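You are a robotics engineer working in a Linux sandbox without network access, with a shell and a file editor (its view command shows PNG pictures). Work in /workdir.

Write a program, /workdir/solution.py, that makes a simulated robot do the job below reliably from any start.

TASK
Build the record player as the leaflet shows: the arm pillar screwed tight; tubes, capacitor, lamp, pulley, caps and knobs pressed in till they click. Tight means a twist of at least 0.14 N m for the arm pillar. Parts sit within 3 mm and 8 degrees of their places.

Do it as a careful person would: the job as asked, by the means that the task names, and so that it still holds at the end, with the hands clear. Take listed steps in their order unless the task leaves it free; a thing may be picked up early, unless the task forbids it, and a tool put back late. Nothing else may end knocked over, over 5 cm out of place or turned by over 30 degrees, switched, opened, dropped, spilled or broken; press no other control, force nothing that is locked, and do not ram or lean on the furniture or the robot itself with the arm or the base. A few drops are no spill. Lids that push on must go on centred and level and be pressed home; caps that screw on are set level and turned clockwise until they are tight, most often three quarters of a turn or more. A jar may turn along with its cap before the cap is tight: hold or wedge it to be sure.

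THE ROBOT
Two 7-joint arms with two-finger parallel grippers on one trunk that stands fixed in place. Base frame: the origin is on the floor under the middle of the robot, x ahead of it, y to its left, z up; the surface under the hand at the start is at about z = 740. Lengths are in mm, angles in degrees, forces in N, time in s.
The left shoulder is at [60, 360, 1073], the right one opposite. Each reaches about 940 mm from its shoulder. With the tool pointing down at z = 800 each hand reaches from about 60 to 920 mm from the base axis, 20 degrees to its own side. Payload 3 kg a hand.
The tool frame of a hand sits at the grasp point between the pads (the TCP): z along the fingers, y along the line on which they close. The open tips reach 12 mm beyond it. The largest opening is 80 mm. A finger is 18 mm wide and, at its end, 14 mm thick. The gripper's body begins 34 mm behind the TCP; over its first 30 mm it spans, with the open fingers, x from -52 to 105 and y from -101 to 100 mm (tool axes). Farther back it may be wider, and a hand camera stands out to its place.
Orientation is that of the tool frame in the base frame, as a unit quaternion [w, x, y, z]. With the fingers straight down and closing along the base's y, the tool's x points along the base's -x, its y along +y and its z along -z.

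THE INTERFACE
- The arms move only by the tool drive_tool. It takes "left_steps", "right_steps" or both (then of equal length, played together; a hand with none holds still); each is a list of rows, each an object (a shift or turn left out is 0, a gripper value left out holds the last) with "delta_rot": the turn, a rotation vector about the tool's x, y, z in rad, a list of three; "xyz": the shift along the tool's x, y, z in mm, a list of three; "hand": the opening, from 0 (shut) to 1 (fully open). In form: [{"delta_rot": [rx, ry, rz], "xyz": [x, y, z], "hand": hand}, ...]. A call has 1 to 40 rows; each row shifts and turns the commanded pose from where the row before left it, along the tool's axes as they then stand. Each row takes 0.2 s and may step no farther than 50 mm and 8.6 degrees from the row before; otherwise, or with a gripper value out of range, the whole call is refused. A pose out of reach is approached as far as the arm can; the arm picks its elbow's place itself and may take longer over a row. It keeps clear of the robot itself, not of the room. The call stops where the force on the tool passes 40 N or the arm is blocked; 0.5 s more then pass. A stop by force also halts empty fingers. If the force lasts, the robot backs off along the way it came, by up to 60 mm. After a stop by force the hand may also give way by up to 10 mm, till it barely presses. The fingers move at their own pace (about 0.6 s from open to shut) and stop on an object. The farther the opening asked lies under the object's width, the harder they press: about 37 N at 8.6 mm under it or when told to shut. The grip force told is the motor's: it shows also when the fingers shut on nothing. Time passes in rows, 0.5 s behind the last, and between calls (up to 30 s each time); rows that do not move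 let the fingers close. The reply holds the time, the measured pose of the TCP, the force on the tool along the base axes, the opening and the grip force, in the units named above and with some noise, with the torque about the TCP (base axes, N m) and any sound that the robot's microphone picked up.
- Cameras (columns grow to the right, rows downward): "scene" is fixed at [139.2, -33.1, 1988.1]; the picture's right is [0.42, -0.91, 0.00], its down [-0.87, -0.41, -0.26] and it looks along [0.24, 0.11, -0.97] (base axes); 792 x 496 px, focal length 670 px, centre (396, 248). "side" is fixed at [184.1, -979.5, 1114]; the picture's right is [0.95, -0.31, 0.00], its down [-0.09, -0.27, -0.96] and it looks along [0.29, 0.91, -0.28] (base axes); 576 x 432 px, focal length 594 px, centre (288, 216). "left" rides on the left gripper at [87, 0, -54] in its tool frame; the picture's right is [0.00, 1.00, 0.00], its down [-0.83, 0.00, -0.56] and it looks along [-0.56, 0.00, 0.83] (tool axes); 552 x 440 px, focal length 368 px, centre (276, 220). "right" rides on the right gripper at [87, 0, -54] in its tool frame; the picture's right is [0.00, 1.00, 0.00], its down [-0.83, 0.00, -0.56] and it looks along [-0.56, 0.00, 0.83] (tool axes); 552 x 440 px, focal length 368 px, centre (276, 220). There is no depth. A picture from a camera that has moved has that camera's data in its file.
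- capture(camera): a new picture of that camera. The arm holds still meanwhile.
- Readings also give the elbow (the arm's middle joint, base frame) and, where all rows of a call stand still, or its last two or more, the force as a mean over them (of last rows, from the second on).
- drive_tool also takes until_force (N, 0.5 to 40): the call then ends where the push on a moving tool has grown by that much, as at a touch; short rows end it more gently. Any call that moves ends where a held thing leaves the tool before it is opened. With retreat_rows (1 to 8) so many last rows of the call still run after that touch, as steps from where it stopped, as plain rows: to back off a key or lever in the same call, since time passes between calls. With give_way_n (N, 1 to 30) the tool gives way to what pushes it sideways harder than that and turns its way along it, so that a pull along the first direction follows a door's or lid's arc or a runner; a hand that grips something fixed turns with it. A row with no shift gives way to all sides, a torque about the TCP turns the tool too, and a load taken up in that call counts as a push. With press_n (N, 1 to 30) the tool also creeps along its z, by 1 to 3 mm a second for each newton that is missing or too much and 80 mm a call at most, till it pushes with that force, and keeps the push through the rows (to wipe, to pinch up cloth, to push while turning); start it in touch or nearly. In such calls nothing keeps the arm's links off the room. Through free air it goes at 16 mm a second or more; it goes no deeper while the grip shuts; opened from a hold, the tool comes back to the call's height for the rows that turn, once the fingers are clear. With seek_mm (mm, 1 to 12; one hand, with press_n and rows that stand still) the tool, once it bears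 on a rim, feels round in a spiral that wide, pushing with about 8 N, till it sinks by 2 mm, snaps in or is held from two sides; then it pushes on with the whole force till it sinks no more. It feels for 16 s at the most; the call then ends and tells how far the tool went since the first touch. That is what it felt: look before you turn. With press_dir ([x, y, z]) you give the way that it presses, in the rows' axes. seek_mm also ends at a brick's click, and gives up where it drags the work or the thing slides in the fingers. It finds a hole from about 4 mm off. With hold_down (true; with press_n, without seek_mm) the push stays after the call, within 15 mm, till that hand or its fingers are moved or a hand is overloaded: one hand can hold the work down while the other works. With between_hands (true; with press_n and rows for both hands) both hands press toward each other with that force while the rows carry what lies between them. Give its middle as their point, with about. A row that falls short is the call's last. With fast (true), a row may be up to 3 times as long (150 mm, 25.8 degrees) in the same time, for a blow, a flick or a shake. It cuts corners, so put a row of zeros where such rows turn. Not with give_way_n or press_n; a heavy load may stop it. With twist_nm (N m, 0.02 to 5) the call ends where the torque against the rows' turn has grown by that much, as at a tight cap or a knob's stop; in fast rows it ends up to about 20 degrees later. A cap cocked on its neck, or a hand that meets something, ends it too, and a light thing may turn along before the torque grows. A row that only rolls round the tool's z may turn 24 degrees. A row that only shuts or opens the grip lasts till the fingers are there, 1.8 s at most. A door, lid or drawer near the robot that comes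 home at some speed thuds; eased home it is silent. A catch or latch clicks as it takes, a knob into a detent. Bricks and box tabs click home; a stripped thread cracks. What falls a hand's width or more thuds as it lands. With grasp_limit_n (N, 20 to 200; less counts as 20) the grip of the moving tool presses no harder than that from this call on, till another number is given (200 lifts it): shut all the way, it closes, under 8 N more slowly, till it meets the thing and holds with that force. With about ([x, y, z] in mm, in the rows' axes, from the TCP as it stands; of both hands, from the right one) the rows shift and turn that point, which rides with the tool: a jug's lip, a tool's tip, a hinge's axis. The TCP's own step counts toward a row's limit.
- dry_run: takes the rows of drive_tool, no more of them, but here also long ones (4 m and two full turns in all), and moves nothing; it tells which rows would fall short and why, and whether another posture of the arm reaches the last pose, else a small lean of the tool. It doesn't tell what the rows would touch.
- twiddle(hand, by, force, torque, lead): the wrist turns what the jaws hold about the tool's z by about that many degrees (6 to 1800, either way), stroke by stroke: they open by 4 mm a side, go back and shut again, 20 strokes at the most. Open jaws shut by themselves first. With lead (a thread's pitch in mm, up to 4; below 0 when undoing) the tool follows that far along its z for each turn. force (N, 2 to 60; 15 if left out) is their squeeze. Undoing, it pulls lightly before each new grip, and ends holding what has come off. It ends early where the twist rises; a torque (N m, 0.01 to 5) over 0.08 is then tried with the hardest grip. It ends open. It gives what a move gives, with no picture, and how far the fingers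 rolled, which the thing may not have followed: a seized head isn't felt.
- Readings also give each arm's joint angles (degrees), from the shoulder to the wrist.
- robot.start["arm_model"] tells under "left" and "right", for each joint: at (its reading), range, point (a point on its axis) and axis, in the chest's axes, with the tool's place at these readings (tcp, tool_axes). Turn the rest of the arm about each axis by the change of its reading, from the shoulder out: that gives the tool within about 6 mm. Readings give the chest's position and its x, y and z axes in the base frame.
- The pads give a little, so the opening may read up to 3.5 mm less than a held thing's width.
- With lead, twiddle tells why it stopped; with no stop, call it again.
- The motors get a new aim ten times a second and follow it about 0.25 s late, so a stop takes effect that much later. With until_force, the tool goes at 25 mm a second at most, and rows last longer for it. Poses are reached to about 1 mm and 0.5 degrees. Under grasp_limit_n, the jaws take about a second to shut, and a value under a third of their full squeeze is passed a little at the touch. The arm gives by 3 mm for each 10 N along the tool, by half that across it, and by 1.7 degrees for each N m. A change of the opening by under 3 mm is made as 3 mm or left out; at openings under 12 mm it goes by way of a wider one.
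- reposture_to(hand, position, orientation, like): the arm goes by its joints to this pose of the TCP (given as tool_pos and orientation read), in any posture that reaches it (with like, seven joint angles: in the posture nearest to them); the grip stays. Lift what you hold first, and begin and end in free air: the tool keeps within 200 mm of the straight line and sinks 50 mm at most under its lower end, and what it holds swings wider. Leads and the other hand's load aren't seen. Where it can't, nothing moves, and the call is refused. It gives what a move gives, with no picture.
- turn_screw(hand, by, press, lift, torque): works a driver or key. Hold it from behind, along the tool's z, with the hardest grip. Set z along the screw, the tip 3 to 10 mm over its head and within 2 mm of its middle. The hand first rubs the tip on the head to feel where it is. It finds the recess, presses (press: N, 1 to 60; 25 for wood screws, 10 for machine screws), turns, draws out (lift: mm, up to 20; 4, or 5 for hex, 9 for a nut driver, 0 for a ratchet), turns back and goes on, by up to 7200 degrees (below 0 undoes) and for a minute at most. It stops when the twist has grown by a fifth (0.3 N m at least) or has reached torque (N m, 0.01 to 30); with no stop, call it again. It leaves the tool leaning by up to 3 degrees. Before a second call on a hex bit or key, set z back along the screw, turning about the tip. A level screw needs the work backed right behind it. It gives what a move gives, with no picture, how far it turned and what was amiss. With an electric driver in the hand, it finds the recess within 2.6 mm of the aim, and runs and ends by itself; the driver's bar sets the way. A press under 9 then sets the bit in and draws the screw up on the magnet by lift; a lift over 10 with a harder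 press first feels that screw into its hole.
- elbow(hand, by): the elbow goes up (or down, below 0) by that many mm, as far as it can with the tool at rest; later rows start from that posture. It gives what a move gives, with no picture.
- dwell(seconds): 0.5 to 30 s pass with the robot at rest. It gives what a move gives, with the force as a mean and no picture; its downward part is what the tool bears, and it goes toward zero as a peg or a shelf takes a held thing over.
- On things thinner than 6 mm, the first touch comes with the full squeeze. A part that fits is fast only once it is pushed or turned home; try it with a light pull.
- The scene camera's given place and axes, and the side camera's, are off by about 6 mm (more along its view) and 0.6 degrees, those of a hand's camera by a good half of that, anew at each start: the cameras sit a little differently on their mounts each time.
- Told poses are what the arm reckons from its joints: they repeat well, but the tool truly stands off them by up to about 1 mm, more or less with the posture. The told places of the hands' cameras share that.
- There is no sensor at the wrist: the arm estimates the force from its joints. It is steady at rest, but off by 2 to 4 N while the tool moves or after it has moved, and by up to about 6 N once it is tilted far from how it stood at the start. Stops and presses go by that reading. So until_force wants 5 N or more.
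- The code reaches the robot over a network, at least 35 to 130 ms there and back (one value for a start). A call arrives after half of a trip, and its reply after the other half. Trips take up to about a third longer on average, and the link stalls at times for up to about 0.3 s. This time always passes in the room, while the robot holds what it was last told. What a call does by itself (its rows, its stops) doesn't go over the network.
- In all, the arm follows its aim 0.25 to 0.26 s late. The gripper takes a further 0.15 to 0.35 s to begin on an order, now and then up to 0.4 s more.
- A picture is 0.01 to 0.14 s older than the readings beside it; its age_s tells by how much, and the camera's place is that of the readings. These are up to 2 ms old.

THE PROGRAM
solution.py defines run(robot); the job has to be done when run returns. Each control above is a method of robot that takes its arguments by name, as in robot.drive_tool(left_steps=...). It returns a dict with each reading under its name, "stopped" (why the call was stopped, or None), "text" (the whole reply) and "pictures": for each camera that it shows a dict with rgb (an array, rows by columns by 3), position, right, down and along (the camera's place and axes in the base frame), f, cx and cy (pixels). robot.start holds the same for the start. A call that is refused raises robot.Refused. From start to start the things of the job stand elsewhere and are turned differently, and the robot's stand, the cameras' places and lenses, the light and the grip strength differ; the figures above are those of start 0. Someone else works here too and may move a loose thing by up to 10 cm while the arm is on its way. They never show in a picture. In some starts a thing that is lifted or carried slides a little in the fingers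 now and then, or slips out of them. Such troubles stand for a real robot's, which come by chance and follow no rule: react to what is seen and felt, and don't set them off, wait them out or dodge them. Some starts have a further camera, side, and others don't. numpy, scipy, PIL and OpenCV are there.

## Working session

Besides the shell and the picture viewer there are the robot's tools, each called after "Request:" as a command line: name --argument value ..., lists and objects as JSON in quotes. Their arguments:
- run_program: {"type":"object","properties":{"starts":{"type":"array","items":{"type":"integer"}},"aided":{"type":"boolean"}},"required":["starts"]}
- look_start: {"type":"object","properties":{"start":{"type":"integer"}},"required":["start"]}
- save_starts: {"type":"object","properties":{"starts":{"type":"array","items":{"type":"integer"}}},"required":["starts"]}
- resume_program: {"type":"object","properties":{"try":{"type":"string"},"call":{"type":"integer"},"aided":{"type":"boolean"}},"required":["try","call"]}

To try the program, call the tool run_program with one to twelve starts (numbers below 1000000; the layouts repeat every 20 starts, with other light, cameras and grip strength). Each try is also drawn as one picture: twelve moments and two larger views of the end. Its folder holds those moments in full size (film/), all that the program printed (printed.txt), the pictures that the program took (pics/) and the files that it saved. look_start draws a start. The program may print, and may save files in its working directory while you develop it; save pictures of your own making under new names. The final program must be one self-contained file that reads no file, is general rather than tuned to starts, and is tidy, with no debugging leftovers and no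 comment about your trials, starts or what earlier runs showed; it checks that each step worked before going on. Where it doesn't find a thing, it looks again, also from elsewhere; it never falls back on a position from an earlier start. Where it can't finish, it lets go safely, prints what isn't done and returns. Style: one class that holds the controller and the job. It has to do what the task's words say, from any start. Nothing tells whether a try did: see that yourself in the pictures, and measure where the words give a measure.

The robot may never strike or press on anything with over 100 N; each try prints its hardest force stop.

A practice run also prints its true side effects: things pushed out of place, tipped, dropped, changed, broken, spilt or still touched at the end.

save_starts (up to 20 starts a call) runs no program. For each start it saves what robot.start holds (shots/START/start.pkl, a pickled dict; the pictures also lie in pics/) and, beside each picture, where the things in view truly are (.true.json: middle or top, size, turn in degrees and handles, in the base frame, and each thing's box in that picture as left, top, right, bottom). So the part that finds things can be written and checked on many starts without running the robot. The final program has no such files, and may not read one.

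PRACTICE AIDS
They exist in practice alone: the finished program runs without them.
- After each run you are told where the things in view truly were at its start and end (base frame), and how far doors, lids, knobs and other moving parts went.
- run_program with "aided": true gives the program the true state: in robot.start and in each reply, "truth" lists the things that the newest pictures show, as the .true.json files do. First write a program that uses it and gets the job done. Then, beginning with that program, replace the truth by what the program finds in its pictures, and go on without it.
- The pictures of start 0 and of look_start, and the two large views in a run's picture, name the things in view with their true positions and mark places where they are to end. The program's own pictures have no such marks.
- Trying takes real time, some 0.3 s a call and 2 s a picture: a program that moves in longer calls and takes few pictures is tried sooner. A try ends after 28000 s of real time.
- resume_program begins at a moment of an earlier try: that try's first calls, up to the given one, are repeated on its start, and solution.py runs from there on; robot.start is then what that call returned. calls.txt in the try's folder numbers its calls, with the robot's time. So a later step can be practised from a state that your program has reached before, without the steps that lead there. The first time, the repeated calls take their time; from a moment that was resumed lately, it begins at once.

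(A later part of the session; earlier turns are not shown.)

```bash
cd /workdir; cat src/50_plan.py
```

```text
    # ------------------------------------------------------------------ choosing grasps

    @cache
    def holds(self, name, from_below=False):
        """The ways to hold a kind of part, in groups of one orientation: the tool's poses in its frame."""
        model, groups = KINDS[name], []
        body = Record(shape=HAND, p=np.zeros(3), R=np.eye(3))
        surface = self.skin(model.shape[:3] if name == "platter" else model.shape, 3.0)
        pitches = range(95, 270, 5) if from_below else range(-10, 21, 5) if name == "platter" else range(-90, 91, 5)
        for grip in model.grips:
            fingers = Record(shape=mirrored(grip.width, fingertip(around=2.0) + STEM), p=np.zeros(3), R=np.eye(3))
            line = grip.at + np.outer(np.arange(grip.z0 + 0.25, grip.z1, 0.5), UP)
            heights = np.arange(grip.z0, grip.z1 + 9, 1.0 if grip.z1 - grip.z0 < 22 else 2.5) - 8 * from_below
            shifts = np.stack(np.meshgrid([0.0, -2.5, 2.5, -5.0, 5.0, -7.0, 7.0, -8.5, 8.5], 0.0, heights), -1).reshape(-1, 3)
            places = grip.at + shifts @ turn("z", grip.yaw).T
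            near = surface[np.linalg.norm(surface[:, :2] - grip.at[:2], axis=1) < 45]
            for pitch in pitches:
                R = turn("z", grip.yaw) @ turn("y", pitch) @ TOOL_DOWN
                local = (line - places[:, None]) @ R
                touch = (np.abs(local[..., 0]) < 8) & (local[..., 2] > -6) & (local[..., 2] < 11)
                length = touch.sum(1) / 2
                middle = (local * touch[..., None]).sum(1) / np.maximum(touch.sum(1), 1)[:, None]
                cost = grip.cost + 5 * np.exp(-(length - 4) / 2.5) + ((middle - [0, 0, 3]) ** 2).sum(1) / 40
                cost += np.abs(shifts[:, 0]) / 10 + np.abs(places[:, 2] - surface[:, 2].mean()) / 30 + min(abs(pitch - 4), 90) / 30
                good = np.flatnonzero(length >= 4)
                own = (near - places[good, None]) @ R
                good = good[(self.distance(own, [body], 5.0).min(1) > 4) & (self.distance(own, [fingers], 1.0).min(1) > -0.7)]
                if len(good):
                    groups.append(Record(R=R, p=places[good], cost=cost[good], width=grip.width, firm=grip.cost < SHAKY))
        return sorted(groups, key=lambda group: group.cost.min())

    def rough_holds(self, part):
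        """Holds from above at any heading, askew or by the ends, which do for shifting a part however it lies."""
        R, groups = self.ways(part)[0], []
        surface, axis = self.skin(part.shape, 2.0) @ R.T, R[:, 2 if abs(R[2, 2]) < 0.9 else 0]
        height = max(surface[:, 2].mean(), surface[:, 2].max() - 28)
        upper = surface[surface[:, 2] > height - 12]
        middle = np.r_[upper[:, :2].mean(0), height]
        uprights = turn("z", np.arange(0, 360, 15.0)[:, None] + math.degrees(math.atan2(axis[1], axis[0]))) @ TOOL_DOWN
        spans = np.array([np.percentile(local[np.abs(local[:, 0]) < 11, 1], [0, 100]) for local in (upper - middle) @ uprights])
        widths = np.ptp(spans, axis=1)
        excesses = widths - ndimage.minimum_filter(widths, 7, mode="wrap")
        shifts = np.stack(np.meshgrid([0.0, -3, 3, -5.5, 5.5], 0.0, -np.arange(0.0, 9.0)), -1).reshape(-1, 3)
        for upright, span, width, excess in zip(uprights, spans, widths, excesses):
            places = (middle + (shifts + [0, span.mean(), 0]) @ upright.T) @ R
            cost = SHAKY + excess / 6 + np.abs(shifts) @ [0.4, 0, 0.25]
            groups += [Record(R=R.T @ upright @ turn("y", lean), p=places, cost=cost + abs(lean) / 24, width=width, firm=False)
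                       for lean in range(-35, 36, 5) if excess < 19 and width + 2 * GAP < 80]
        return sorted(groups, key=lambda group: group.cost[0])

    @staticmethod
    def ways(part):
        """The orientations that come to the same for a resting part; on a free spot any heading will do."""
        if part.name not in KINDS:
            return part.R[None]
        symmetry, anyhow = KINDS[part.name].symmetry, getattr(part, "anyhow", False)
        headings = turn("z", np.arange(0, 360, 10.0)[:, None])
        if not symmetry and abs(part.R[2, 2]) > 0.9:
            return part.R @ headings
        if symmetry:
            ways = part.R @ turn("z", np.arange(0, 360, 360 / symmetry)[:, None])
        else:
            level = unit(np.cross(UP, part.R[:, 2]))
            rolls = np.add.outer([0, 180], [0] if anyhow else [0, -6, 6, -12, 12, -18, 18]).reshape(-1, 1)
            ways = np.column_stack([np.cross(level, part.R[:, 2]), level, part.R[:, 2]]) @ turn("z", rolls)
        return (headings[::2, None] @ ways).reshape(-1, 3, 3) if anyhow else ways

    def relief(self, middle, things, half=260):
        """The height of everything round a point, a cell to the mm, widened by each of the margins."""
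        eye = Record(p=np.r_[middle[:2], 1e5], R=np.diag([1.0, -1.0, -1.0]), f=1e5 - self.table, centre=np.full(2, half))
        pixels = np.stack(np.meshgrid(*[np.arange(2 * half + 1.0)] * 2), -1).reshape(-1, 2)
        depth = self.cast(eye, pixels, things)[0]
        heights = (eye.p[2] + depth * self.rays(eye, pixels)[:, 2]).reshape(2 * half + 1, -1).astype(np.float32)
        widened = {}
        for margin in (1, 2, 3, 5, 8, 12):
            disc = np.hypot(*np.mgrid[-margin:margin + 1, -margin:margin + 1]) <= margin + 0.5
            widened[margin] = cv2.dilate(heights, disc.astype(np.uint8))
        return Record(middle=middle, half=half, heights=widened, top=heights.max())

    @staticmethod
    def headroom(relief, margin, points):
        """How far the lowest of each set of points stays above the widened relief."""
        column = np.clip(points[..., 0] - relief.middle[0] + relief.half + 0.5, 0, 2 * relief.half).astype(int)
        row = np.clip(relief.middle[1] - points[..., 1] + relief.half + 0.5, 0, 2 * relief.half).astype(int)
        return (points[..., 2] - relief.heights[margin][row, column]).min(-1)

    @cache
    def finger_skin(self, opening, stroke):
        return self.skin(mirrored(opening, fingertip(stroke) + STEM), 4.0)

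    def crowding(self, relief, p, R, opening, stroke=GAP + 0.5):
        """What it costs to bring the hand straight down to each of these places and shut it by a stroke (inf where it would touch)."""
        cost = np.zeros(len(p))
        groups = [(self.hand_skin[::17], HAND_ROOM[:1]), (self.finger_skin(opening, stroke), FINGER_ROOM), (self.hand_skin, HAND_ROOM)]
        for points, levels in groups:
            points = points @ R.T
            points = points[points[:, 2] < relief.top + 12 - p[:, 2].min()]
            left = np.flatnonzero(np.isfinite(cost))
            if len(points) and len(left):
                placed = (p[left, None] + points).astype(np.float32)
                for margin, room, price in levels:
                    cost[left[self.headroom(relief, margin, placed) < room]] += price
        return cost

    def stations(self, part, relief, hold, unseen):
        """For each way round of a resting part and each place of a hold: the cost of having the hand there."""
        costs = []
        for R in self.ways(part):
            p, tool = part.p + hold.p @ R.T, R @ hold.R
            cost = np.full(len(p), np.inf)
            if tool[2, 2] < -0.1 and abs(tool[2, 1]) < 0.45:
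                cost = self.crowding(relief, p, tool, hold.width + 2 * GAP) + 10 * abs(tool[2, 1])
                if unseen and np.isfinite(cost).any():
                    eye = p + tool @ self.arms[0].camera.p + NEAR * UP
                    sight = eye[:, None] + np.linspace(0, 0.85, 25)[:, None] * (p - eye)[:, None]
                    cost += unseen * (self.headroom(relief, 2, sight) < 5)
            costs.append(cost)
        return np.array(costs)

    def plan(self, ends, holds, others, worst=np.inf, arms=None):
        """The cheapest way for one hand to hold a part in each of these poses in turn, or None."""
        reliefs, best = [self.relief(end.p, others + self.columns) for end in ends], None
        for hold in map(copy, holds):
            costs = []
            for end, relief in zip(ends, reliefs):
                hopeful = hold.cost + sum(cost.min(0) for cost in costs) < worst
                hold.p, hold.cost, costs = hold.p[hopeful], hold.cost[hopeful], [cost[:, hopeful] for cost in costs]
                if hopeful.any():
                    costs.append(self.stations(end, relief, hold, 2.0 * (end is not ends[-1])))
            if len(hold.p) and (hold.cost + sum(cost.min(0) for cost in costs)).min() < worst:
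                for arm in arms or self.arms:
                    found = self.best_postures(arm, hold, ends, costs, others)
                    if found and found.cost < worst:
                        best, worst = found, found.cost
        if best:
            best.gaps = [self.widest_gap(best, end.p, way, relief) for end, way, relief in zip(ends, best.ways, reliefs)]
        return best

    def best_postures(self, arm, hold, ends, costs, others):
        """Adds the arm's part to the costs of a hold's stations, and picks the cheapest of them."""
        place, chosen = np.argmin(hold.cost + sum(cost.min(0) for cost in costs)), []
        for end, cost in zip(ends, costs):
            free = np.isfinite(cost).any(1)
            ways, tried = self.ways(end)[free], hold.p if len(cost) == 1 else hold.p[[place]]
            p, R = (end.p + tried @ ways.swapaxes(1, 2)).reshape(-1, 3), np.repeat(ways @ hold.R, len(tried), 0)
            q, strain = self.postures(arm, p, R)
            above, reached = self.inverse(arm, p + HOVER * UP, R, q, 10)
            gaps = np.minimum(self.arm_gaps(arm, q, others), self.arm_gaps(arm, above, others))
            strain += self.strain(arm, above) / 2 + np.where(reached & (gaps > 8), 3 * np.exp(-np.abs(gaps) / 15), np.inf)
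            total = cost[free] + (strain + self.blame(arm, p, R)).reshape(len(ways), -1)
            best = total.argmin(0)
            chosen.append((total.min(0), ways[best], above[best + np.arange(len(tried))]))
        total = hold.cost + sum(end[0] for end in chosen)
        place = total.argmin()
        if not np.isfinite(total[place]):
            return None
        return Record(arm=arm, cost=total[place], p=hold.p[place], R=hold.R, width=hold.width, firm=hold.firm, ends=ends,
                      ways=[end[1][place] for end in chosen], hovers=[end[2][place] for end in chosen])

    def blame(self, arm, p, R):
        """The further cost of poses of the tool like those in which something has gone wrong."""
        return 3.0 * sum((np.linalg.norm(p - failure.p, axis=1) < 25) & ((R * failure.R).sum((1, 2)) > 2.85)
                         for failure in self.failures if failure.arm is arm)

    def widest_gap(self, plan, place, way, relief):
        """The most room beside each pad that brings the fingers no nearer to anything than is safe."""
        gaps = [min(gap, (80 - plan.width) / 2) for gap in (8.0, 6.0, 4.5, GAP)]
        costs = [self.crowding(relief, (place + way @ plan.p)[None], way @ plan.R, plan.width + 2 * gap)[0] for gap in gaps]
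        return next(gap for gap, cost in zip(gaps, costs) if cost <= costs[-1] + 0.35 and cost < np.inf or gap == gaps[-1])

    def free_spots(self, part, near, others):
        """Open places on the table beside the chassis, the handiest first."""
        grid = np.stack(np.meshgrid(np.arange(-120, 121, 20), np.r_[-520:-279:20, 280:521:20], -DECK_HEIGHT), -1).reshape(-1, 3)
        spots = self.deck.p + grid @ self.deck.R.T
        room = self.distance(spots + 10 * UP, others, 250.0) - np.ptp(self.bounds(part.shape), axis=0).max() / 2
        merit = np.minimum(room, 100) - np.linalg.norm(spots - near, axis=1) / 20 - np.linalg.norm(grid - [-30, 0, 0], axis=1) / 30
        chosen = []
        for spot in spots[room > 5][np.argsort(-merit[room > 5])]:
            if len(chosen) < 5 and all(np.linalg.norm(spot - other) > 100 for other in chosen):
                chosen.append(spot)
        return chosen

    def rests(self, part, near, others, poses):
        """The part in each of the resting poses on each free spot."""
        spots = self.free_spots(part, near, others)
        return [Record(name=part.name, shape=part.shape, p=spot + height * UP, R=R, anyhow=True, step=None)
                for R, height in poses for spot in spots]

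    def plan_shift(self, part, rest, others, rough, worst=np.inf):
        """A plan to bring a part to a free spot, if need be by a rough hold."""
        holds = self.holds(part.name, part.R[2, 2] < -0.5) + (self.rough_holds(part) if rough else [])
        return self.plan([part, rest], holds, others, worst)

    def plan_move(self, part, step):
        """A plan to the seat if there is a good one, else to a spot on the table from which it will go better."""
        others, goal = self.things(but=part), self.seat(step)
        goal.p = goal.p + (step.short or -1.5 * step.clicks) * UP
        firm = [hold for hold in self.holds(part.name) if hold.firm]
        best = self.plan([part, goal], firm, others)
        worst = best.cost - RELAY if best else np.inf
        poses = [pose for pose in self.resting_poses(part.name) if pose[0][2, 2] > max(part.R[2, 2] - 0.2, -0.5)]
        for rest in self.rests(part, part.p, others, poses[:1] if best else poses) if worst > 4 else ():
            second = self.plan([rest, goal], firm, others, worst)
            if second:
                rest.R, rest.anyhow = second.ways[0], False
            if second or not best and rest.R[2, 2] > part.R[2, 2] + 0.5:
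                rolls = not KINDS[part.name].symmetry and max(abs(part.R[2, 2]), abs(rest.R[2, 2])) < 0.2
                first = self.plan_shift(part, rest, others, rolls, worst - second.cost + SHAKY if second else np.inf)
                if first:
                    first.then = second  #D
                    first.cost += RELAY + (second.cost if second else RELAY)
                    return first
        return best or self.plan_away(part, part.p)

    def plan_away(self, part, place):
        """A plan to bring a part, as it lies, to a free spot away from a place; it has to be found anew there."""
        others, R = self.things(but=part), self.ways(part)[0]
        for rest in self.rests(part, part.p, others, [(R, -(self.skin(part.shape, 2.0) @ R[2]).min())]):
            plan = np.linalg.norm(rest.p - place) > 150 and self.plan_shift(part, rest, others, True)
            if plan:
                plan.cost, plan.firm = plan.cost + 3 * RELAY, False
                return plan
        return None

    def nudges(self, part, foot, heading):
        """Poses of the shut hand, about the foot of a part, from which its fingertips would push it toward a heading."""
        body, (way, aside, _) = self.skin(part.shape, 2.0) @ part.R.T + part.p - foot, turn("z", heading).T
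        heights, offsets, groups = np.linspace(3, max(3, 0.65 * body[:, 2].max()), 3), np.array([0, -3, 3, -6, 6, -8.5, 8.5]), []
        for quarter, pitch, roll in product((0, 90, 180, 270), range(-30, 31, 5), (0, -10, 10, -18, 18, -25, 25)):
            R, places = turn("z", heading + quarter) @ turn("y", pitch) @ turn("x", roll) @ TOOL_DOWN, []
            tips = self.finger_skin(0.0, 0.0) @ R.T
            for height in heights:
                p = (height - tips[:, 2].min()) * UP - TIP * R[:, 2] * [1, 1, 0]
                low = (tips + p)[tips[:, 2] + p[2] < body[:, 2].max() + 2]
                places += list(p + way * ((body @ way).min() - (low @ way).max() - 3) + np.outer(offsets, aside))
            if self.distance(foot + places[0] + self.hand_skin[::3] @ R.T, [part], 5.0).min() > 3:
                cost = np.add.outer([0.0, 0.3, 1.0], offsets ** 2 / 25).ravel() + (abs(pitch) + abs(roll)) / 24
                groups.append(Record(R=R, p=np.array(places), cost=cost, width=0.0, firm=False))
        return sorted(groups, key=lambda group: group.cost[0])

    def plan_nudge(self, part):
        """A plan to push a part that the hand can't take to the nearest place where it can."""
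        others, body = self.things(but=part), self.skin(part.shape, 3.0) @ part.R.T + part.p
        foot = np.r_[self.middle(part)[:2], body[:, 2].min()]
        body = body[body[:, 2] > foot[2] + 4]
        holds = self.holds(part.name, part.R[2, 2] < -0.5) + self.rough_holds(part)
        headings = list(np.arange(0, 360, 30) + np.degrees(rotvec(self.deck.R)[2]))
        for length in (25, 50, 75, 100, 125, 175):
            for heading in list(headings):
                shifts = np.outer(np.linspace(0, length, 1 + length // 25), turn("z", heading)[:, 0])
                room = self.distance(body + shifts[:, None], others, 3.0).min(1)
                borne = self.distance(foot + shifts - 3 * UP, others) < 0
                ends, plan = [Record(name="nudge", p=foot + shift, R=np.eye(3), step=None) for shift in shifts], None
                if room.min() > room[0] - 1 and np.ptp(borne * 1) == 0 and self.distance(ends[-1].p, self.surroundings) > 40:
                    plan = self.plan(ends, self.nudges(part, foot, heading), others)
                pushed = Record(name=part.name, p=part.p + 0.8 * shifts[-1], R=part.R)
                if not plan:
                    headings.remove(heading)
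                elif self.plan([pushed], holds, others, 2.5 * SHAKY):
                    plan.part, plan.cost = part, plan.cost + 6 * RELAY
                    return plan
        return None

    def plan_clearing(self, part):
        """A plan to take away the nearest loose neighbour of a part that the hand can't get at."""
        gaps = [(self.distance(self.middle(part)[None], [other], 200.0)[0], other) for other in self.loose if other is not part]
        plans = (self.plan_away(other, part.p) for gap, other in sorted(gaps, key=lambda item: item[0]) if gap < 130)
        return next(filter(None, plans), None)

    def seat(self, step):
        """The pose in which a step's part is to end."""
        base = next(thing for thing in [self.deck] + self.built if thing.name == step.on)
        return Record(name=step.name, shape=KINDS[step.name].shape, p=base.p + base.R @ step.place,
                      R=base.R @ turn("z", step.yaw), base=base, step=step, tight=False, fast=False)
```

```bash
cd /workdir; cat src/60_handle.py
```

```text
    # ------------------------------------------------------------------ taking and laying down

    def recheck(self, arm, part):
        """Looks at a part from the hand that is about to take it; tells whether it lies as was planned for."""
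        view, others = self.look(arm), self.things(but=part)
        self.balance(view, self.things())
        found = [self.polish([view], part, others, least=0.15, freedom=(4, 4, 0.4, 0, 0, 8))]
        if found[0].sure < 0.55 and found[0].share < 0.8:
            self.balance(view, others)
            pose = max(self.resting_poses(part.name), key=lambda pose: pose[0][2] @ part.R[2])
            found += self.candidates([view], part.name, [pose], others, 1)
        seen = max(found, key=lambda new: new.sure - np.linalg.norm(new.p - part.p) / 1000)
        self.log('recheck', part.name, seen.sure, seen.share, seen.p - part.p, np.degrees(rotvec(seen.R @ part.R.T))[2], len(found))  #D
        if seen.sure < DOUBTFUL and seen.share < 0.75:
            self.forget(part)
            raise RuntimeError(f"the {part.name} isn't where it was")
        if part.name in CAPS + RINGS and seen.R[:, 2] @ part.R[:, 2] < 0:
            self.reverse(seen)
        if part.name in CAPS + RINGS and seen.R[:, 2] @ part.R[:, 2] > 0.97:
            seen.p, seen.R = part.p + self.middle(seen) - self.middle(part), part.R
        ways = self.ways(seen)
        seen.p, seen.R = np.r_[seen.p[:2], part.p[2] if seen is found[0] else seen.p[2]], ways[(ways * part.R).sum((1, 2)).argmax()]
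        if part.name in CAPS and self.bore_fit([view], seen, others) < -0.3:
            self.log('reversed')  #D
            self.reverse(seen)
        shift, angle = self.middle(seen) - self.middle(part), rotvec(seen.R @ part.R.T)
        part.p, part.R = seen.p, seen.R
        return np.linalg.norm(shift) < 3.5 and np.degrees(np.linalg.norm(angle)) < 4

    def pick(self, part, plan):
        """Takes a part up; tells whether it did, or found that the part's pose calls for a new plan."""
        arm, part.R = plan.arm, plan.ways[0]
        self.attempt = Record(arm=arm, p=part.p + part.R @ plan.p, R=part.R @ plan.R)
        self.travel(arm, plan.hovers[0])
        self.set_opening(arm, plan.width + 2 * plan.gaps[0], grasp_limit_n=200)
        for _ in range(2):
            if not self.recheck(arm, part):
                self.withdraw(arm, self.attempt.p[2])
                return False
            p, R = part.p + part.R @ plan.p, part.R @ plan.R
            self.approach(arm, p + NEAR * UP, R)
        self.aim(arm, p + NEAR * UP, R)
        if self.lower(arm, p, R) > 1.5:
            raise RuntimeError(f"the fingers met something beside the {part.name}")
        self.pause(arm, 2)
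        load = Record(name=part.name, shape=part.shape, p=(part.p - arm.p) @ arm.R, R=plan.R.T)
        load.p[1] = (-plan.p @ plan.R)[1]
        self.log('at grasp', (arm.p - p) @ R, np.degrees(rotvec(R.T @ arm.R)))  #D
        self.set_opening(arm, 0)
        self.log('grip', arm.width, plan.width, arm.force)  #D
        if not (-3.5 < arm.width - plan.width < 2.5 if plan.firm else arm.width > 3):
            self.set_opening(arm, plan.width + 2 * plan.gaps[0])
            self.forget(part)
            self.ghosts.append(part)
            raise RuntimeError(f"the fingers didn't close on the {part.name}")
        arm.load, load.width, load.gap = load, arm.width, plan.gaps[-1]
        self.forget(part)
        return True

    def withdraw(self, arm, level):
        """Brings the hand back to its waiting height above a level."""
        if arm.p[2] < level + HOVER - 5:
            self.rise(arm, level + HOVER - arm.p[2])

    @staticmethod
    def carried(arm):
        """The load in the base frame."""
        return Record(name=arm.load.name, shape=arm.load.shape, p=arm.p + arm.R @ arm.load.p, R=arm.R @ arm.load.R)

    @staticmethod
    def carrying(arm, goal, height):
        """The tool's pose that has the load at a height above the goal."""
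        R = goal.R @ arm.load.R.T
        return goal.p + height * UP - R @ arm.load.p, R

    def release(self, arm):
        """Lets go of the load and takes the hand up."""
        load, arm.load = arm.load, None
        self.set_opening(arm, load.width + 2 * load.gap + 1)
        self.rise(arm, HOVER)

    def put_down(self, plan):
        """Lays the load on a free spot of the table."""
        arm, rest = plan.arm, copy(plan.ends[-1])
        rest.R, arm.load.gap = plan.ways[-1], plan.gaps[-1]
        self.attempt = Record(arm=arm, p=rest.p + rest.R @ plan.p, R=rest.R @ plan.R)
        self.carry(arm, *self.carrying(arm, rest, 0), plan.hovers[-1])
        short = self.lower(arm, *self.carrying(arm, rest, -1.5), 6)
        self.log('put down', rest.p, short)  #D
        if plan.firm and short < 5:
            self.loose.append(self.carried(arm))
            self.loose[-1].p[2], self.loose[-1].R = rest.p[2], rest.R
        else:
            self.mishap = rest.p
        self.release(arm)

    def nudge(self, plan):
        """Pushes a part along with the shut fingertips; it has to be found anew afterward."""
        arm, (start, *_, end) = plan.arm, plan.ends
        self.attempt = Record(arm=arm, p=start.p + plan.p, R=plan.R)
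        self.travel(arm, plan.hovers[0])
        self.set_opening(arm, 0)
        self.approach(arm, self.attempt.p + NEAR * UP, plan.R)
        self.aim(arm, self.attempt.p + NEAR * UP, plan.R)
        if self.lower(arm, self.attempt.p, plan.R) > 1.5:
            raise RuntimeError(f"the fingers met something beside the {plan.part.name}")
        self.forget(plan.part)
        self.mishap = end.p
        self.approach(arm, end.p + plan.p, plan.R)
        self.rise(arm, HOVER)

    def set_aside(self, arm):
        """Lays down a load that can't go on to its seat, as it is held."""
        load, others = arm.load, self.things()
        hold = Record(R=load.R.T, p=-load.p[None] @ load.R, cost=np.zeros(1), width=load.width, firm=True)
        poses = sorted(self.resting_poses(load.name), key=lambda pose: -pose[0][2, 2])
        for rest in self.rests(load, arm.p, others, poses):
            plan = self.plan([rest], [hold], others, arms=[arm])
            if plan and not self.blame(arm, (rest.p + plan.ways[0] @ plan.p)[None], (plan.ways[0] @ plan.R)[None]):
                return self.put_down(plan)
        raise RuntimeError(f"there is nowhere to lay down the {load.name}")

    # ------------------------------------------------------------------ seating

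    def see_seat(self, arm, view, seat):
        """Measures where the seat lies for this hand in this posture."""
        base = copy(seat.base)
        others = self.things(but=seat.base) + ([self.carried(arm)] if arm.load else [])
        share = self.fit([view], base, others, (1, 1, 0.2, 0, 0, 0 if seat.base is self.deck else 1), (6, 4, 3, 2, 1.5))
        self.log('seat', share, base.p + base.R @ seat.step.place - seat.p)  #D
        if share > 0.4:
            seat.p = base.p + base.R @ seat.step.place

    def press(self, arm, force, calm, rows=10, **more):
        """Pushes straight down, yielding to what pushes the tool sideways more than it did in free air."""
        aside = (arm.force - calm) * [1, 1, 0]
        shift = unit(aside) * np.clip(0.15 * (np.linalg.norm(aside) - 3), 0, 1.5)
        steps = [{"xyz": (shift @ arm.R).tolist()}] + [{"xyz": [0, 0, 0]}] * (rows - 1)
        self.drive(arm, steps, press_n=force, press_dir=(-arm.R[2]).tolist(), **more)
        self.note(arm, f'press {force}', self.last)  #D

    def bear_down(self, arm, floor, step, calm):
        """Pushes ever harder till the part clicks, or the tool is down at the floor, or it sinks no more; then eases off."""
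        force, most = 12, 12 if step.screws or step.on != "chassis" else 30
        for _ in range(16):
            if self.clicked() or arm.p[2] < floor + (-4.0 if step.clicks else 0.7):
                break
            before = arm.p[2]
            self.press(arm, force, calm)
            sunk = before - arm.p[2]
            if force >= most and sunk < 0.3:
                break
            if sunk < 5:
                force = min(force + 6, most)
        self.drive(arm, [{"xyz": (GIVE * ((arm.force - calm) @ arm.R)).tolist()}, {"xyz": [0, 0, 0]}])
        self.note(arm, 'after', self.last)  #D

    def clicked(self):
        """Whether the part has been heard to snap in, and not to pop out again."""
        return self.heard.rfind("snap") > self.heard.rfind("pop")

    def insert(self, plan):
        """Brings the load onto its pin or into its socket, presses it down and lets it go."""
        arm, step = plan.arm, plan.ends[-1].step
        seat = self.seat(step)
        seat.R = plan.ways[-1]
        self.attempt = Record(arm=arm, p=seat.p + seat.R @ plan.p, R=seat.R @ plan.R)
        self.carry(arm, *self.carrying(arm, seat, step.lead + 14), plan.hovers[-1])
        self.approach(arm, *self.carrying(arm, seat, step.lead + 14))
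        self.see_seat(arm, self.look(arm), seat)
        self.aim(arm, *self.carrying(arm, seat, step.lead + 4))
        calm, floor, self.heard = arm.force, self.carrying(arm, seat, 0)[0][2], ""
        self.focus = seat  #D
        self.built.append(self.seat(step))
        for height, stride in ((step.lead - 6, GENTLE), (5, CAUTIOUS), (-2, GENTLE)):
            height = max(height, step.short or -2)
            if arm.p[2] > floor + height + 0.5:
                reply = self.glide(arm, *self.carrying(arm, seat, height), stride, until_force=8)
                self.note(arm, f'down {height:.1f} {bool(reply["stopped"])}', reply)  #D
                if reply["stopped"]:
                    break
        if arm.p[2] > floor + max(0.6 * step.lead, step.lead - 5, step.short + 1.5):
            if seat.base is self.deck:
                self.press(arm, 12, arm.force, 1, seek_mm=3)
            if arm.p[2] > floor + step.lead - 1.5 and not self.clicked():
                self.built.pop()
                raise RuntimeError(f"the {step.name} stands on the rim of its seat")
        if not step.short:
            self.bear_down(arm, floor, step, calm)
        self.look(arm)  #D
        self.release(arm)

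    def inspect(self, seat):
        """The part that should be on a seat, as it is seen from two sides, or failing that from two others."""
        others, found = self.things(but=seat), []
        poses = [(height, 0) for height in np.arange(0, seat.step.lead + 2, 3)]
        swings = [(height, swing) for height in (0, 3) for swing in np.arange(-70, 70, 1.5) if KINDS[seat.name].symmetry == 1]
        for distance, slant, yaw in ((190, 40, None), (240, 15, 45)):
            views = self.look_twice(self.middle(seat), distance, slant, yaw)
            for view in views:
                deck = copy(self.deck)
                if self.fit([view], deck, self.things(but=self.deck), (1, 1, 1, 0, 0, 0), (4, 3, 2)) > 0.4:
                    view.p = view.p + self.deck.p - deck.p
                self.balance(view, others)
            for height, swing in poses:
                part = copy(seat)
                part.p, part.R = seat.p + height * UP, turn("z", swing) @ seat.R
                found.append(self.judge(views, part, others, (4, 3, 2, 2), (1.5, 1.5, 2, 2, 2, 2), 0.15))
            seen, poses = max(found, key=lambda part: part.sure + part.share / 2), poses + swings
            if seen.share > THERE + 0.06:
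                break
        around = rotvec(seen.R @ seat.R.T) * [1, 1, bool(KINDS[seat.name].symmetry)]
        shift = self.middle(seen) - self.middle(seat)
        seen.height, seen.aside, seen.askew = shift[2], np.hypot(*shift[:2]), np.degrees(np.linalg.norm(around))
        self.log('inspect', seat.name, seen.sure, seen.share, 'h', seen.height, 'aside', seen.aside, 'askew', seen.askew, len(found))  #D
        return seen

    def come_down_on(self, seat, height, opening):
        """Brings an upright hand to just above a height over a seat; gives the arm and the tool's pose at that height."""
        p, others = seat.p + height * UP, self.things(but=seat)
        relief, R = self.relief(p, others), turn("z", np.arange(0, 360, 10.0)[:, None]) @ TOOL_DOWN
        crowding, places = np.concatenate([self.crowding(relief, p[None], way, opening, 0.0) for way in R]), np.tile(p, (len(R), 1))
        found = []
        for arm in self.arms:
            q, cost = self.postures(arm, places, R)
            above, reached = self.inverse(arm, places + HOVER * UP, R, q, 10)
            cost += crowding + self.strain(arm, above) + self.blame(arm, places, R)
            cost[~reached | (self.arm_gaps(arm, q, others) < 8)] = np.inf
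            found.append((cost.min(), arm, above[cost.argmin()], R[cost.argmin()]))
        cost, arm, q, R = min(found, key=lambda item: item[0])
        if not np.isfinite(cost):
            raise RuntimeError(f"the hand can't come down on the {seat.name}")
        self.attempt = Record(arm=arm, p=p, R=R)
        self.travel(arm, q)
        self.set_opening(arm, opening)
        self.approach(arm, p + 45 * UP, R)
        here = copy(seat)
        self.see_seat(arm, self.look(arm), here)
        return arm, here.p + height * UP, R

    def push_home(self, seat, height):
        """Presses with the fingertips on the top of a part that stands this high above its place."""
        top = max(solid.high[2] for solid in seat.shape if (solid.low[:2] < 15).all() and (solid.high[:2] > -15).all())
        arm, p, R = self.come_down_on(seat, height + top + TIP, 12.5 if seat.step.lead > top else 0.0)
        self.approach(arm, p + 8 * UP, R)
        self.aim(arm, p + 6 * UP, R)
        calm = arm.force
        self.focus = Record(p=p - height * UP)  #D
        self.lower(arm, p - 2 * UP, R)
        self.log('top', arm.p - p)  #D
        self.bear_down(arm, p[2] - height, seat.step, calm)
        self.rise(arm, HOVER + height)

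    def tighten(self, seat):
        """Turns the pillar down on its stud till the twist is reached; one that has seized early is undone first."""
        arm, p, R = self.come_down_on(seat, seat.shape[1].z1, 40.0)
        self.aim(arm, p + 40 * UP, R)
        if self.lower(arm, p, R) > 1.5:
            raise RuntimeError(f"the fingers met something beside the {seat.name}")
        if seat.tight:
            self.command("twiddle", hand=arm.side, by=-720, force=30, lead=-THREAD)
        for _ in range(3):
            reply = self.command("twiddle", hand=arm.side, by=900, force=30, torque=TWIST, lead=THREAD)
            self.focus = Record(p=p); self.note(arm, 'twiddle', reply)  #D
            seat.tight = "rose to the torque" in reply["text"]
            if seat.tight:
                break
        self.rise(arm, HOVER)

    def make_fast(self, seat):
        """Sees to it that a part which was let go on its seat has clicked, is tight or is seen to be down."""
        step, before = seat.step, np.inf
        if step.screws and not seat.tight:
            self.tighten(seat)
        for _ in range(4):
            if step.clicks and self.clicked():
                return
            seen = self.inspect(seat)
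            there, down = seen.share > THERE or seat.tight, seen.height < step.slack
            stuck = not down and not step.screws and seen.height > before - 1
            if not there or stuck or seen.aside > 2.7 or seen.askew > 6:
                self.built = [other for other in self.built if other is not seat]
                self.loose += [seen] * there
                raise RuntimeError(f"the {step.name} isn't on its seat")
            if down and not step.clicks and seat.tight == step.screws:
                seat.p, seat.R = np.r_[seen.p[:2], seat.p[2]], turn("z", np.degrees(rotvec(seen.R @ seat.R.T)[2])) @ seat.R
                return
            before = seen.height
            if step.screws:
                self.tighten(seat)
            else:
                self.push_home(seat, seen.height)
        if not (step.clicks and self.clicked()):
            self.doubts.append(f"the {step.name} is in its place, but hasn't been felt or heard to go fully home")
```

```bash
cd /workdir; cat src/20_vision.py
```

```text
    # ------------------------------------------------------------------ models in pictures

    @staticmethod
    def cast_solid(solid, eye, rays):
        """Where rays from the eye first meet a solid: distances (inf for a miss) and normals."""
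        rays = np.where(np.abs(rays) < 1e-9, 1e-9, rays)
        if not solid.round:
            one, other = (solid.low - eye) / rays, (solid.high - eye) / rays
            entry = np.minimum(one, other)
            depth = entry.max(1)
            depth[(depth > np.maximum(one, other).min(1)) | (depth < 0)] = np.inf
            return depth, -np.sign(rays) * np.eye(3)[entry.argmax(1)]
        start, flat = eye[:2] - solid.at, rays[:, :2]
        taper = (solid.r1 - solid.r0) / (solid.z1 - solid.z0)
        height, radius = (solid.z1, solid.r1) if eye[2] > solid.z0 else (solid.z0, solid.r0)
        depth = (height - eye[2]) / rays[:, 2]
        off = np.hypot(*(start + depth[:, None] * flat).T)
        depth[(off > radius) | (off < solid.hole) | (depth < 0)] = np.inf
        normal = np.outer(-np.sign(rays[:, 2]), UP)
        walls = [(solid.r0, taper, 1)] + ([(solid.hole, 0.0, -1)] if solid.hole else [])
        for radius, slope, side in walls:
            level = radius + slope * (eye[2] - solid.z0)
            a = (flat ** 2).sum(1) - (slope * rays[:, 2]) ** 2 + 1e-12
            b = flat @ start - level * slope * rays[:, 2]
            square = b * b - a * (start @ start - level * level)
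            t = (-b - side * np.sqrt(np.maximum(square, 0))) / a
            z = eye[2] + t * rays[:, 2]
            hit = (square > 0) & (t > 0) & (t < depth) & (z >= solid.z0) & (z <= solid.z1)
            depth[hit] = t[hit]
            normal[hit, :2] = side * unit(start + t[hit, None] * flat[hit])
            normal[hit, 2] = -slope
        return depth, unit(normal)

    @staticmethod
    def may_hit(low, high, eye, rays):
        """Which rays pass through the ball round a box."""
        towards = (low + high) / 2 - eye
        return towards @ towards - np.maximum(rays @ towards, 0) ** 2 < (high - low) @ (high - low) / 4 + 1

    def cast(self, view, pixels, things):
        """What pixels should show: depth, log colour and the index of the thing (-1 for the table)."""
        rays = self.rays(view, pixels)
        depth = (self.table - view.p[2]) / np.minimum(rays[:, 2], -1e-6)
        colour = np.tile(np.log(GREY), (len(rays), 1))
        index = np.full(len(rays), -1)
        for number, thing in enumerate(things):
            eye, local = (view.p - thing.p) @ thing.R, rays @ thing.R
            reached = np.flatnonzero(self.may_hit(*self.bounds(thing.shape), eye, local))
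            for solid in thing.shape if len(reached) else ():
                near = reached[self.may_hit(solid.low, solid.high, eye, local[reached])]
                if len(near):
                    found, normal = self.cast_solid(solid, eye, local[near])
                    first = found < depth[near]
                    near = near[first]
                    shade = np.log(0.6 + 0.4 * np.maximum(normal[first] @ thing.R[2], -0.3))
                    depth[near], index[near] = found[first], number
                    colour[near] = solid.colour + shade[:, None]
        return depth, colour, index

    @staticmethod
    def bounds(shape):
        return np.min([solid.low for solid in shape], 0), np.max([solid.high for solid in shape], 0)

    def middle(self, part):
        return part.p + part.R @ np.mean(self.bounds(part.shape), 0)

    @staticmethod
    def rays(view, pixels):
        return unit(np.c_[(pixels - view.centre) / view.f, np.ones(len(pixels))] @ view.R.T)

    @staticmethod
    def project(view, points):
        local = (points - view.p) @ view.R
        return view.centre + view.f * local[..., :2] / np.maximum(local[..., 2:], 1.0)

    @staticmethod
    def in_frame(view, pixels, border=0):
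        size = np.array(view.rgb.shape[1::-1]) - 1
        return ((pixels >= border) & (pixels <= size - border)).all(-1)

    @staticmethod
    def sample(image, pixels):
        grid = np.asarray(pixels, np.float32)
        return cv2.remap(image, grid.reshape(len(grid), -1, 2), None, cv2.INTER_LINEAR,
                         borderMode=cv2.BORDER_REPLICATE).reshape(grid.shape[:-1] + image.shape[2:])

    @staticmethod
    def slopes(view):
        """How the picture's colours change along its rows and down its columns, relative to their brightness."""
        blurred = cv2.GaussianBlur(view.rgb, (0, 0), 0.8)
        return [cv2.Sobel(blurred, -1, *order, scale=0.25) / (view.smooth + np.float32(8)) for order in ((1, 0), (0, 1))]

    @staticmethod
    def outline(shape, eye, step):
        """Points and tangents along a shape's edges and along its contours as seen from the eye."""
        points, tangents, lines = [], [], []
        for s in shape:
            if not s.round:
                for axis in range(3):
                    for corner in np.ndindex(2, 2):
                        start = np.where(np.insert(corner, axis, 0), s.high, s.low)
                        lines.append((start, np.where(np.arange(3) == axis, s.high, start)))
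                continue
            for z, r in ((s.z0, s.r0), (s.z1, s.r1), (s.z0, s.hole), (s.z1, s.hole)):
                if r:
                    angle = np.linspace(0, 2 * np.pi, max(8, int(2 * np.pi * r / step)), endpoint=False)
                    cos, sin = np.cos(angle), np.sin(angle)
                    points.append(np.c_[s.at[0] + r * cos, s.at[1] + r * sin, np.full(len(cos), z)])
                    tangents.append(np.c_[-sin, cos, 0 * cos])
            away = eye[:2] - s.at
            level = (s.r0 + (s.r1 - s.r0) * (eye[2] - s.z0) / (s.z1 - s.z0)) / (np.hypot(*away) + 1e-9)
            for side in (-1, 1) if abs(level) < 1 else ():
                angle = math.atan2(away[1], away[0]) + side * math.acos(level)
                out = np.array([math.cos(angle), math.sin(angle)])
                lines.append((np.r_[s.at + s.r0 * out, s.z0], np.r_[s.at + s.r1 * out, s.z1]))
        for start, end in lines:
            count = int(np.linalg.norm(end - start) / step + 0.5)
            if count:
                points.append(start + np.outer((np.arange(count) + 0.5) / count, end - start))
                tangents.append(np.tile(unit(end - start), (count, 1)))
        return np.vstack(points), np.vstack(tangents)

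    def edges(self, view, thing, others, spacing=3.0):
        """The thing's visible edges: points, pixels, normals and the colour step across each."""
        eye = (view.p - thing.p) @ thing.R
        low, high = self.bounds(thing.shape)
        step = spacing * np.linalg.norm(eye - (low + high) / 2) / view.f
        local, tangents = self.outline(thing.shape, eye, step)
        points = local @ thing.R.T + thing.p
        pixels = self.project(view, points)
        along = unit(self.project(view, points + 0.1 * tangents @ thing.R.T) - pixels)
        normals = np.c_[-along[:, 1], along[:, 0]]
        keep = np.flatnonzero(self.in_frame(view, pixels, 3))
        probes = pixels[keep] + np.array([0, 0.7, -0.7])[:, None, None] * normals[keep]
        depth, colour, index = self.cast(view, probes.reshape(-1, 2), [thing] + others)
        colour, index = colour.reshape(3, -1, 3), index.reshape(3, -1)
        contrast = colour[1] - colour[2]
        plain = np.linalg.norm(contrast, axis=1) > 0.4
        faint = ~plain & (index[1] != index[2])
        contrast[faint] = 1.0
        seen = depth[:len(keep)] > np.linalg.norm(points[keep] - view.p, axis=1) - 1.0
        seen &= (plain | faint) & (index[1:] == 0).any(0)
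        keep = keep[seen]
        return Record(index=keep, points=points[keep], pixels=pixels[keep], normals=normals[keep],
                      contrast=unit(contrast[seen]), faint=faint[seen])

    @staticmethod
    def response(gradient, edges):
        """How strongly colour gradients (edge, trial, colour) agree with the edges' expected steps."""
        strength = np.einsum("ntc,nc->nt", gradient, edges.contrast)
        return np.where(edges.faint[:, None], 0.7 * np.abs(strength), strength)

    def match(self, view, edges, reach):
        """For each model edge, the offset of the picture's edge along its normal, and its strength."""
        offsets = np.arange(-reach - 0.5, reach + 0.6, 0.5)
        line = edges.pixels[:, None] + offsets[:, None] * edges.normals[:, None]
        half = 0.6 * edges.normals[:, None]
        ahead, behind = self.sample(view.rgb, line + half), self.sample(view.rgb, line - half)
        mean = self.sample(view.smooth, edges.pixels)[:, None] + 8.0
        strength = self.response((ahead - behind) / mean, edges)
        middle = strength[:, 1:-1]
        peak = (middle >= strength[:, :-2]) & (middle > strength[:, 2:])
        merit = peak * np.sqrt(np.clip(middle, 0, 0.6)) * np.exp(-0.5 * (offsets[1:-1] / reach) ** 2)
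        best, rows = merit.argmax(1) + 1, np.arange(len(line))
        before, top, after = (strength[rows, best + k] for k in (-1, 0, 1))
        shift = 0.25 * (before - after) / np.minimum(before - 2 * top + after, -1e-6)
        top = np.minimum(top, np.where(edges.faint, 0.13, 1.0)) * (merit.max(1) > 0)
        return offsets[best] + np.clip(shift, -0.25, 0.25), top

    def mismatch(self, view, thing, others, reach):
        """The offsets and strengths of a thing's edges, and how they change as it shifts and turns."""
        edges = self.edges(view, thing, others)
        if not len(edges.pixels):
            return np.zeros(0), np.zeros(0), np.zeros((0, 3)), np.zeros((0, 3))
        local = (edges.points - view.p) @ view.R
        slant = (edges.normals * local[:, :2]).sum(1) / local[:, 2]
        push = np.c_[edges.normals, -slant] * view.f / local[:, 2:] @ view.R.T
        return *self.match(view, edges, reach), push, edges.points

    @staticmethod
    def solve(rows, offset, strength, reach, sofar):
        """The step that best removes the offsets, heedless of stray ones, and the share of edges that then fit."""
        trust, step = np.clip((strength - 0.05) / 0.25, 0, 1), np.zeros(len(sofar))
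        for width in reach * np.array([1, 0.6, 0.4, 0.3, 0.3]):
            weight = trust / (1 + ((offset - rows @ step) / width) ** 2) ** 2
            step = np.linalg.solve(rows.T @ (rows * weight[:, None]) + np.eye(len(step)), rows.T @ (weight * offset) - sofar)
        fits = np.clip(strength / 0.15, 0, 1) * (np.abs(offset - rows @ step) < 1.2)
        return step, float(fits.sum() / max(len(fits), 1))

    def fit(self, views, thing, others, freedom, reaches=(6, 3, 2, 1.5), axes=np.eye(3), pivot=None):
        """Moves the thing till its edges lie on those of the pictures; gives the share that do.

        freedom: how far it may be expected to shift (mm) and turn (degrees) along each of the axes.
        """
        basis = np.kron(np.eye(2), axes) * np.r_[freedom[:3], np.radians(freedom[3:])]
        pivot = thing.p if pivot is None else pivot
        total, share = np.zeros(6), 0.0
        for reach in reaches:
            found = [self.mismatch(view, thing, others + [view.fingers], reach) for view in views]
            offset, strength, push, points = map(np.concatenate, zip(*found))
            step, share = self.solve(np.c_[push, np.cross(points - pivot, push)] @ basis, offset, strength, reach, total)
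            total += step
            shift, rotation = (basis @ step)[:3], spin((basis @ step)[3:])
            thing.p, thing.R, pivot = pivot + shift + rotation @ (thing.p - pivot), rotation @ thing.R, pivot + shift
        return share
```

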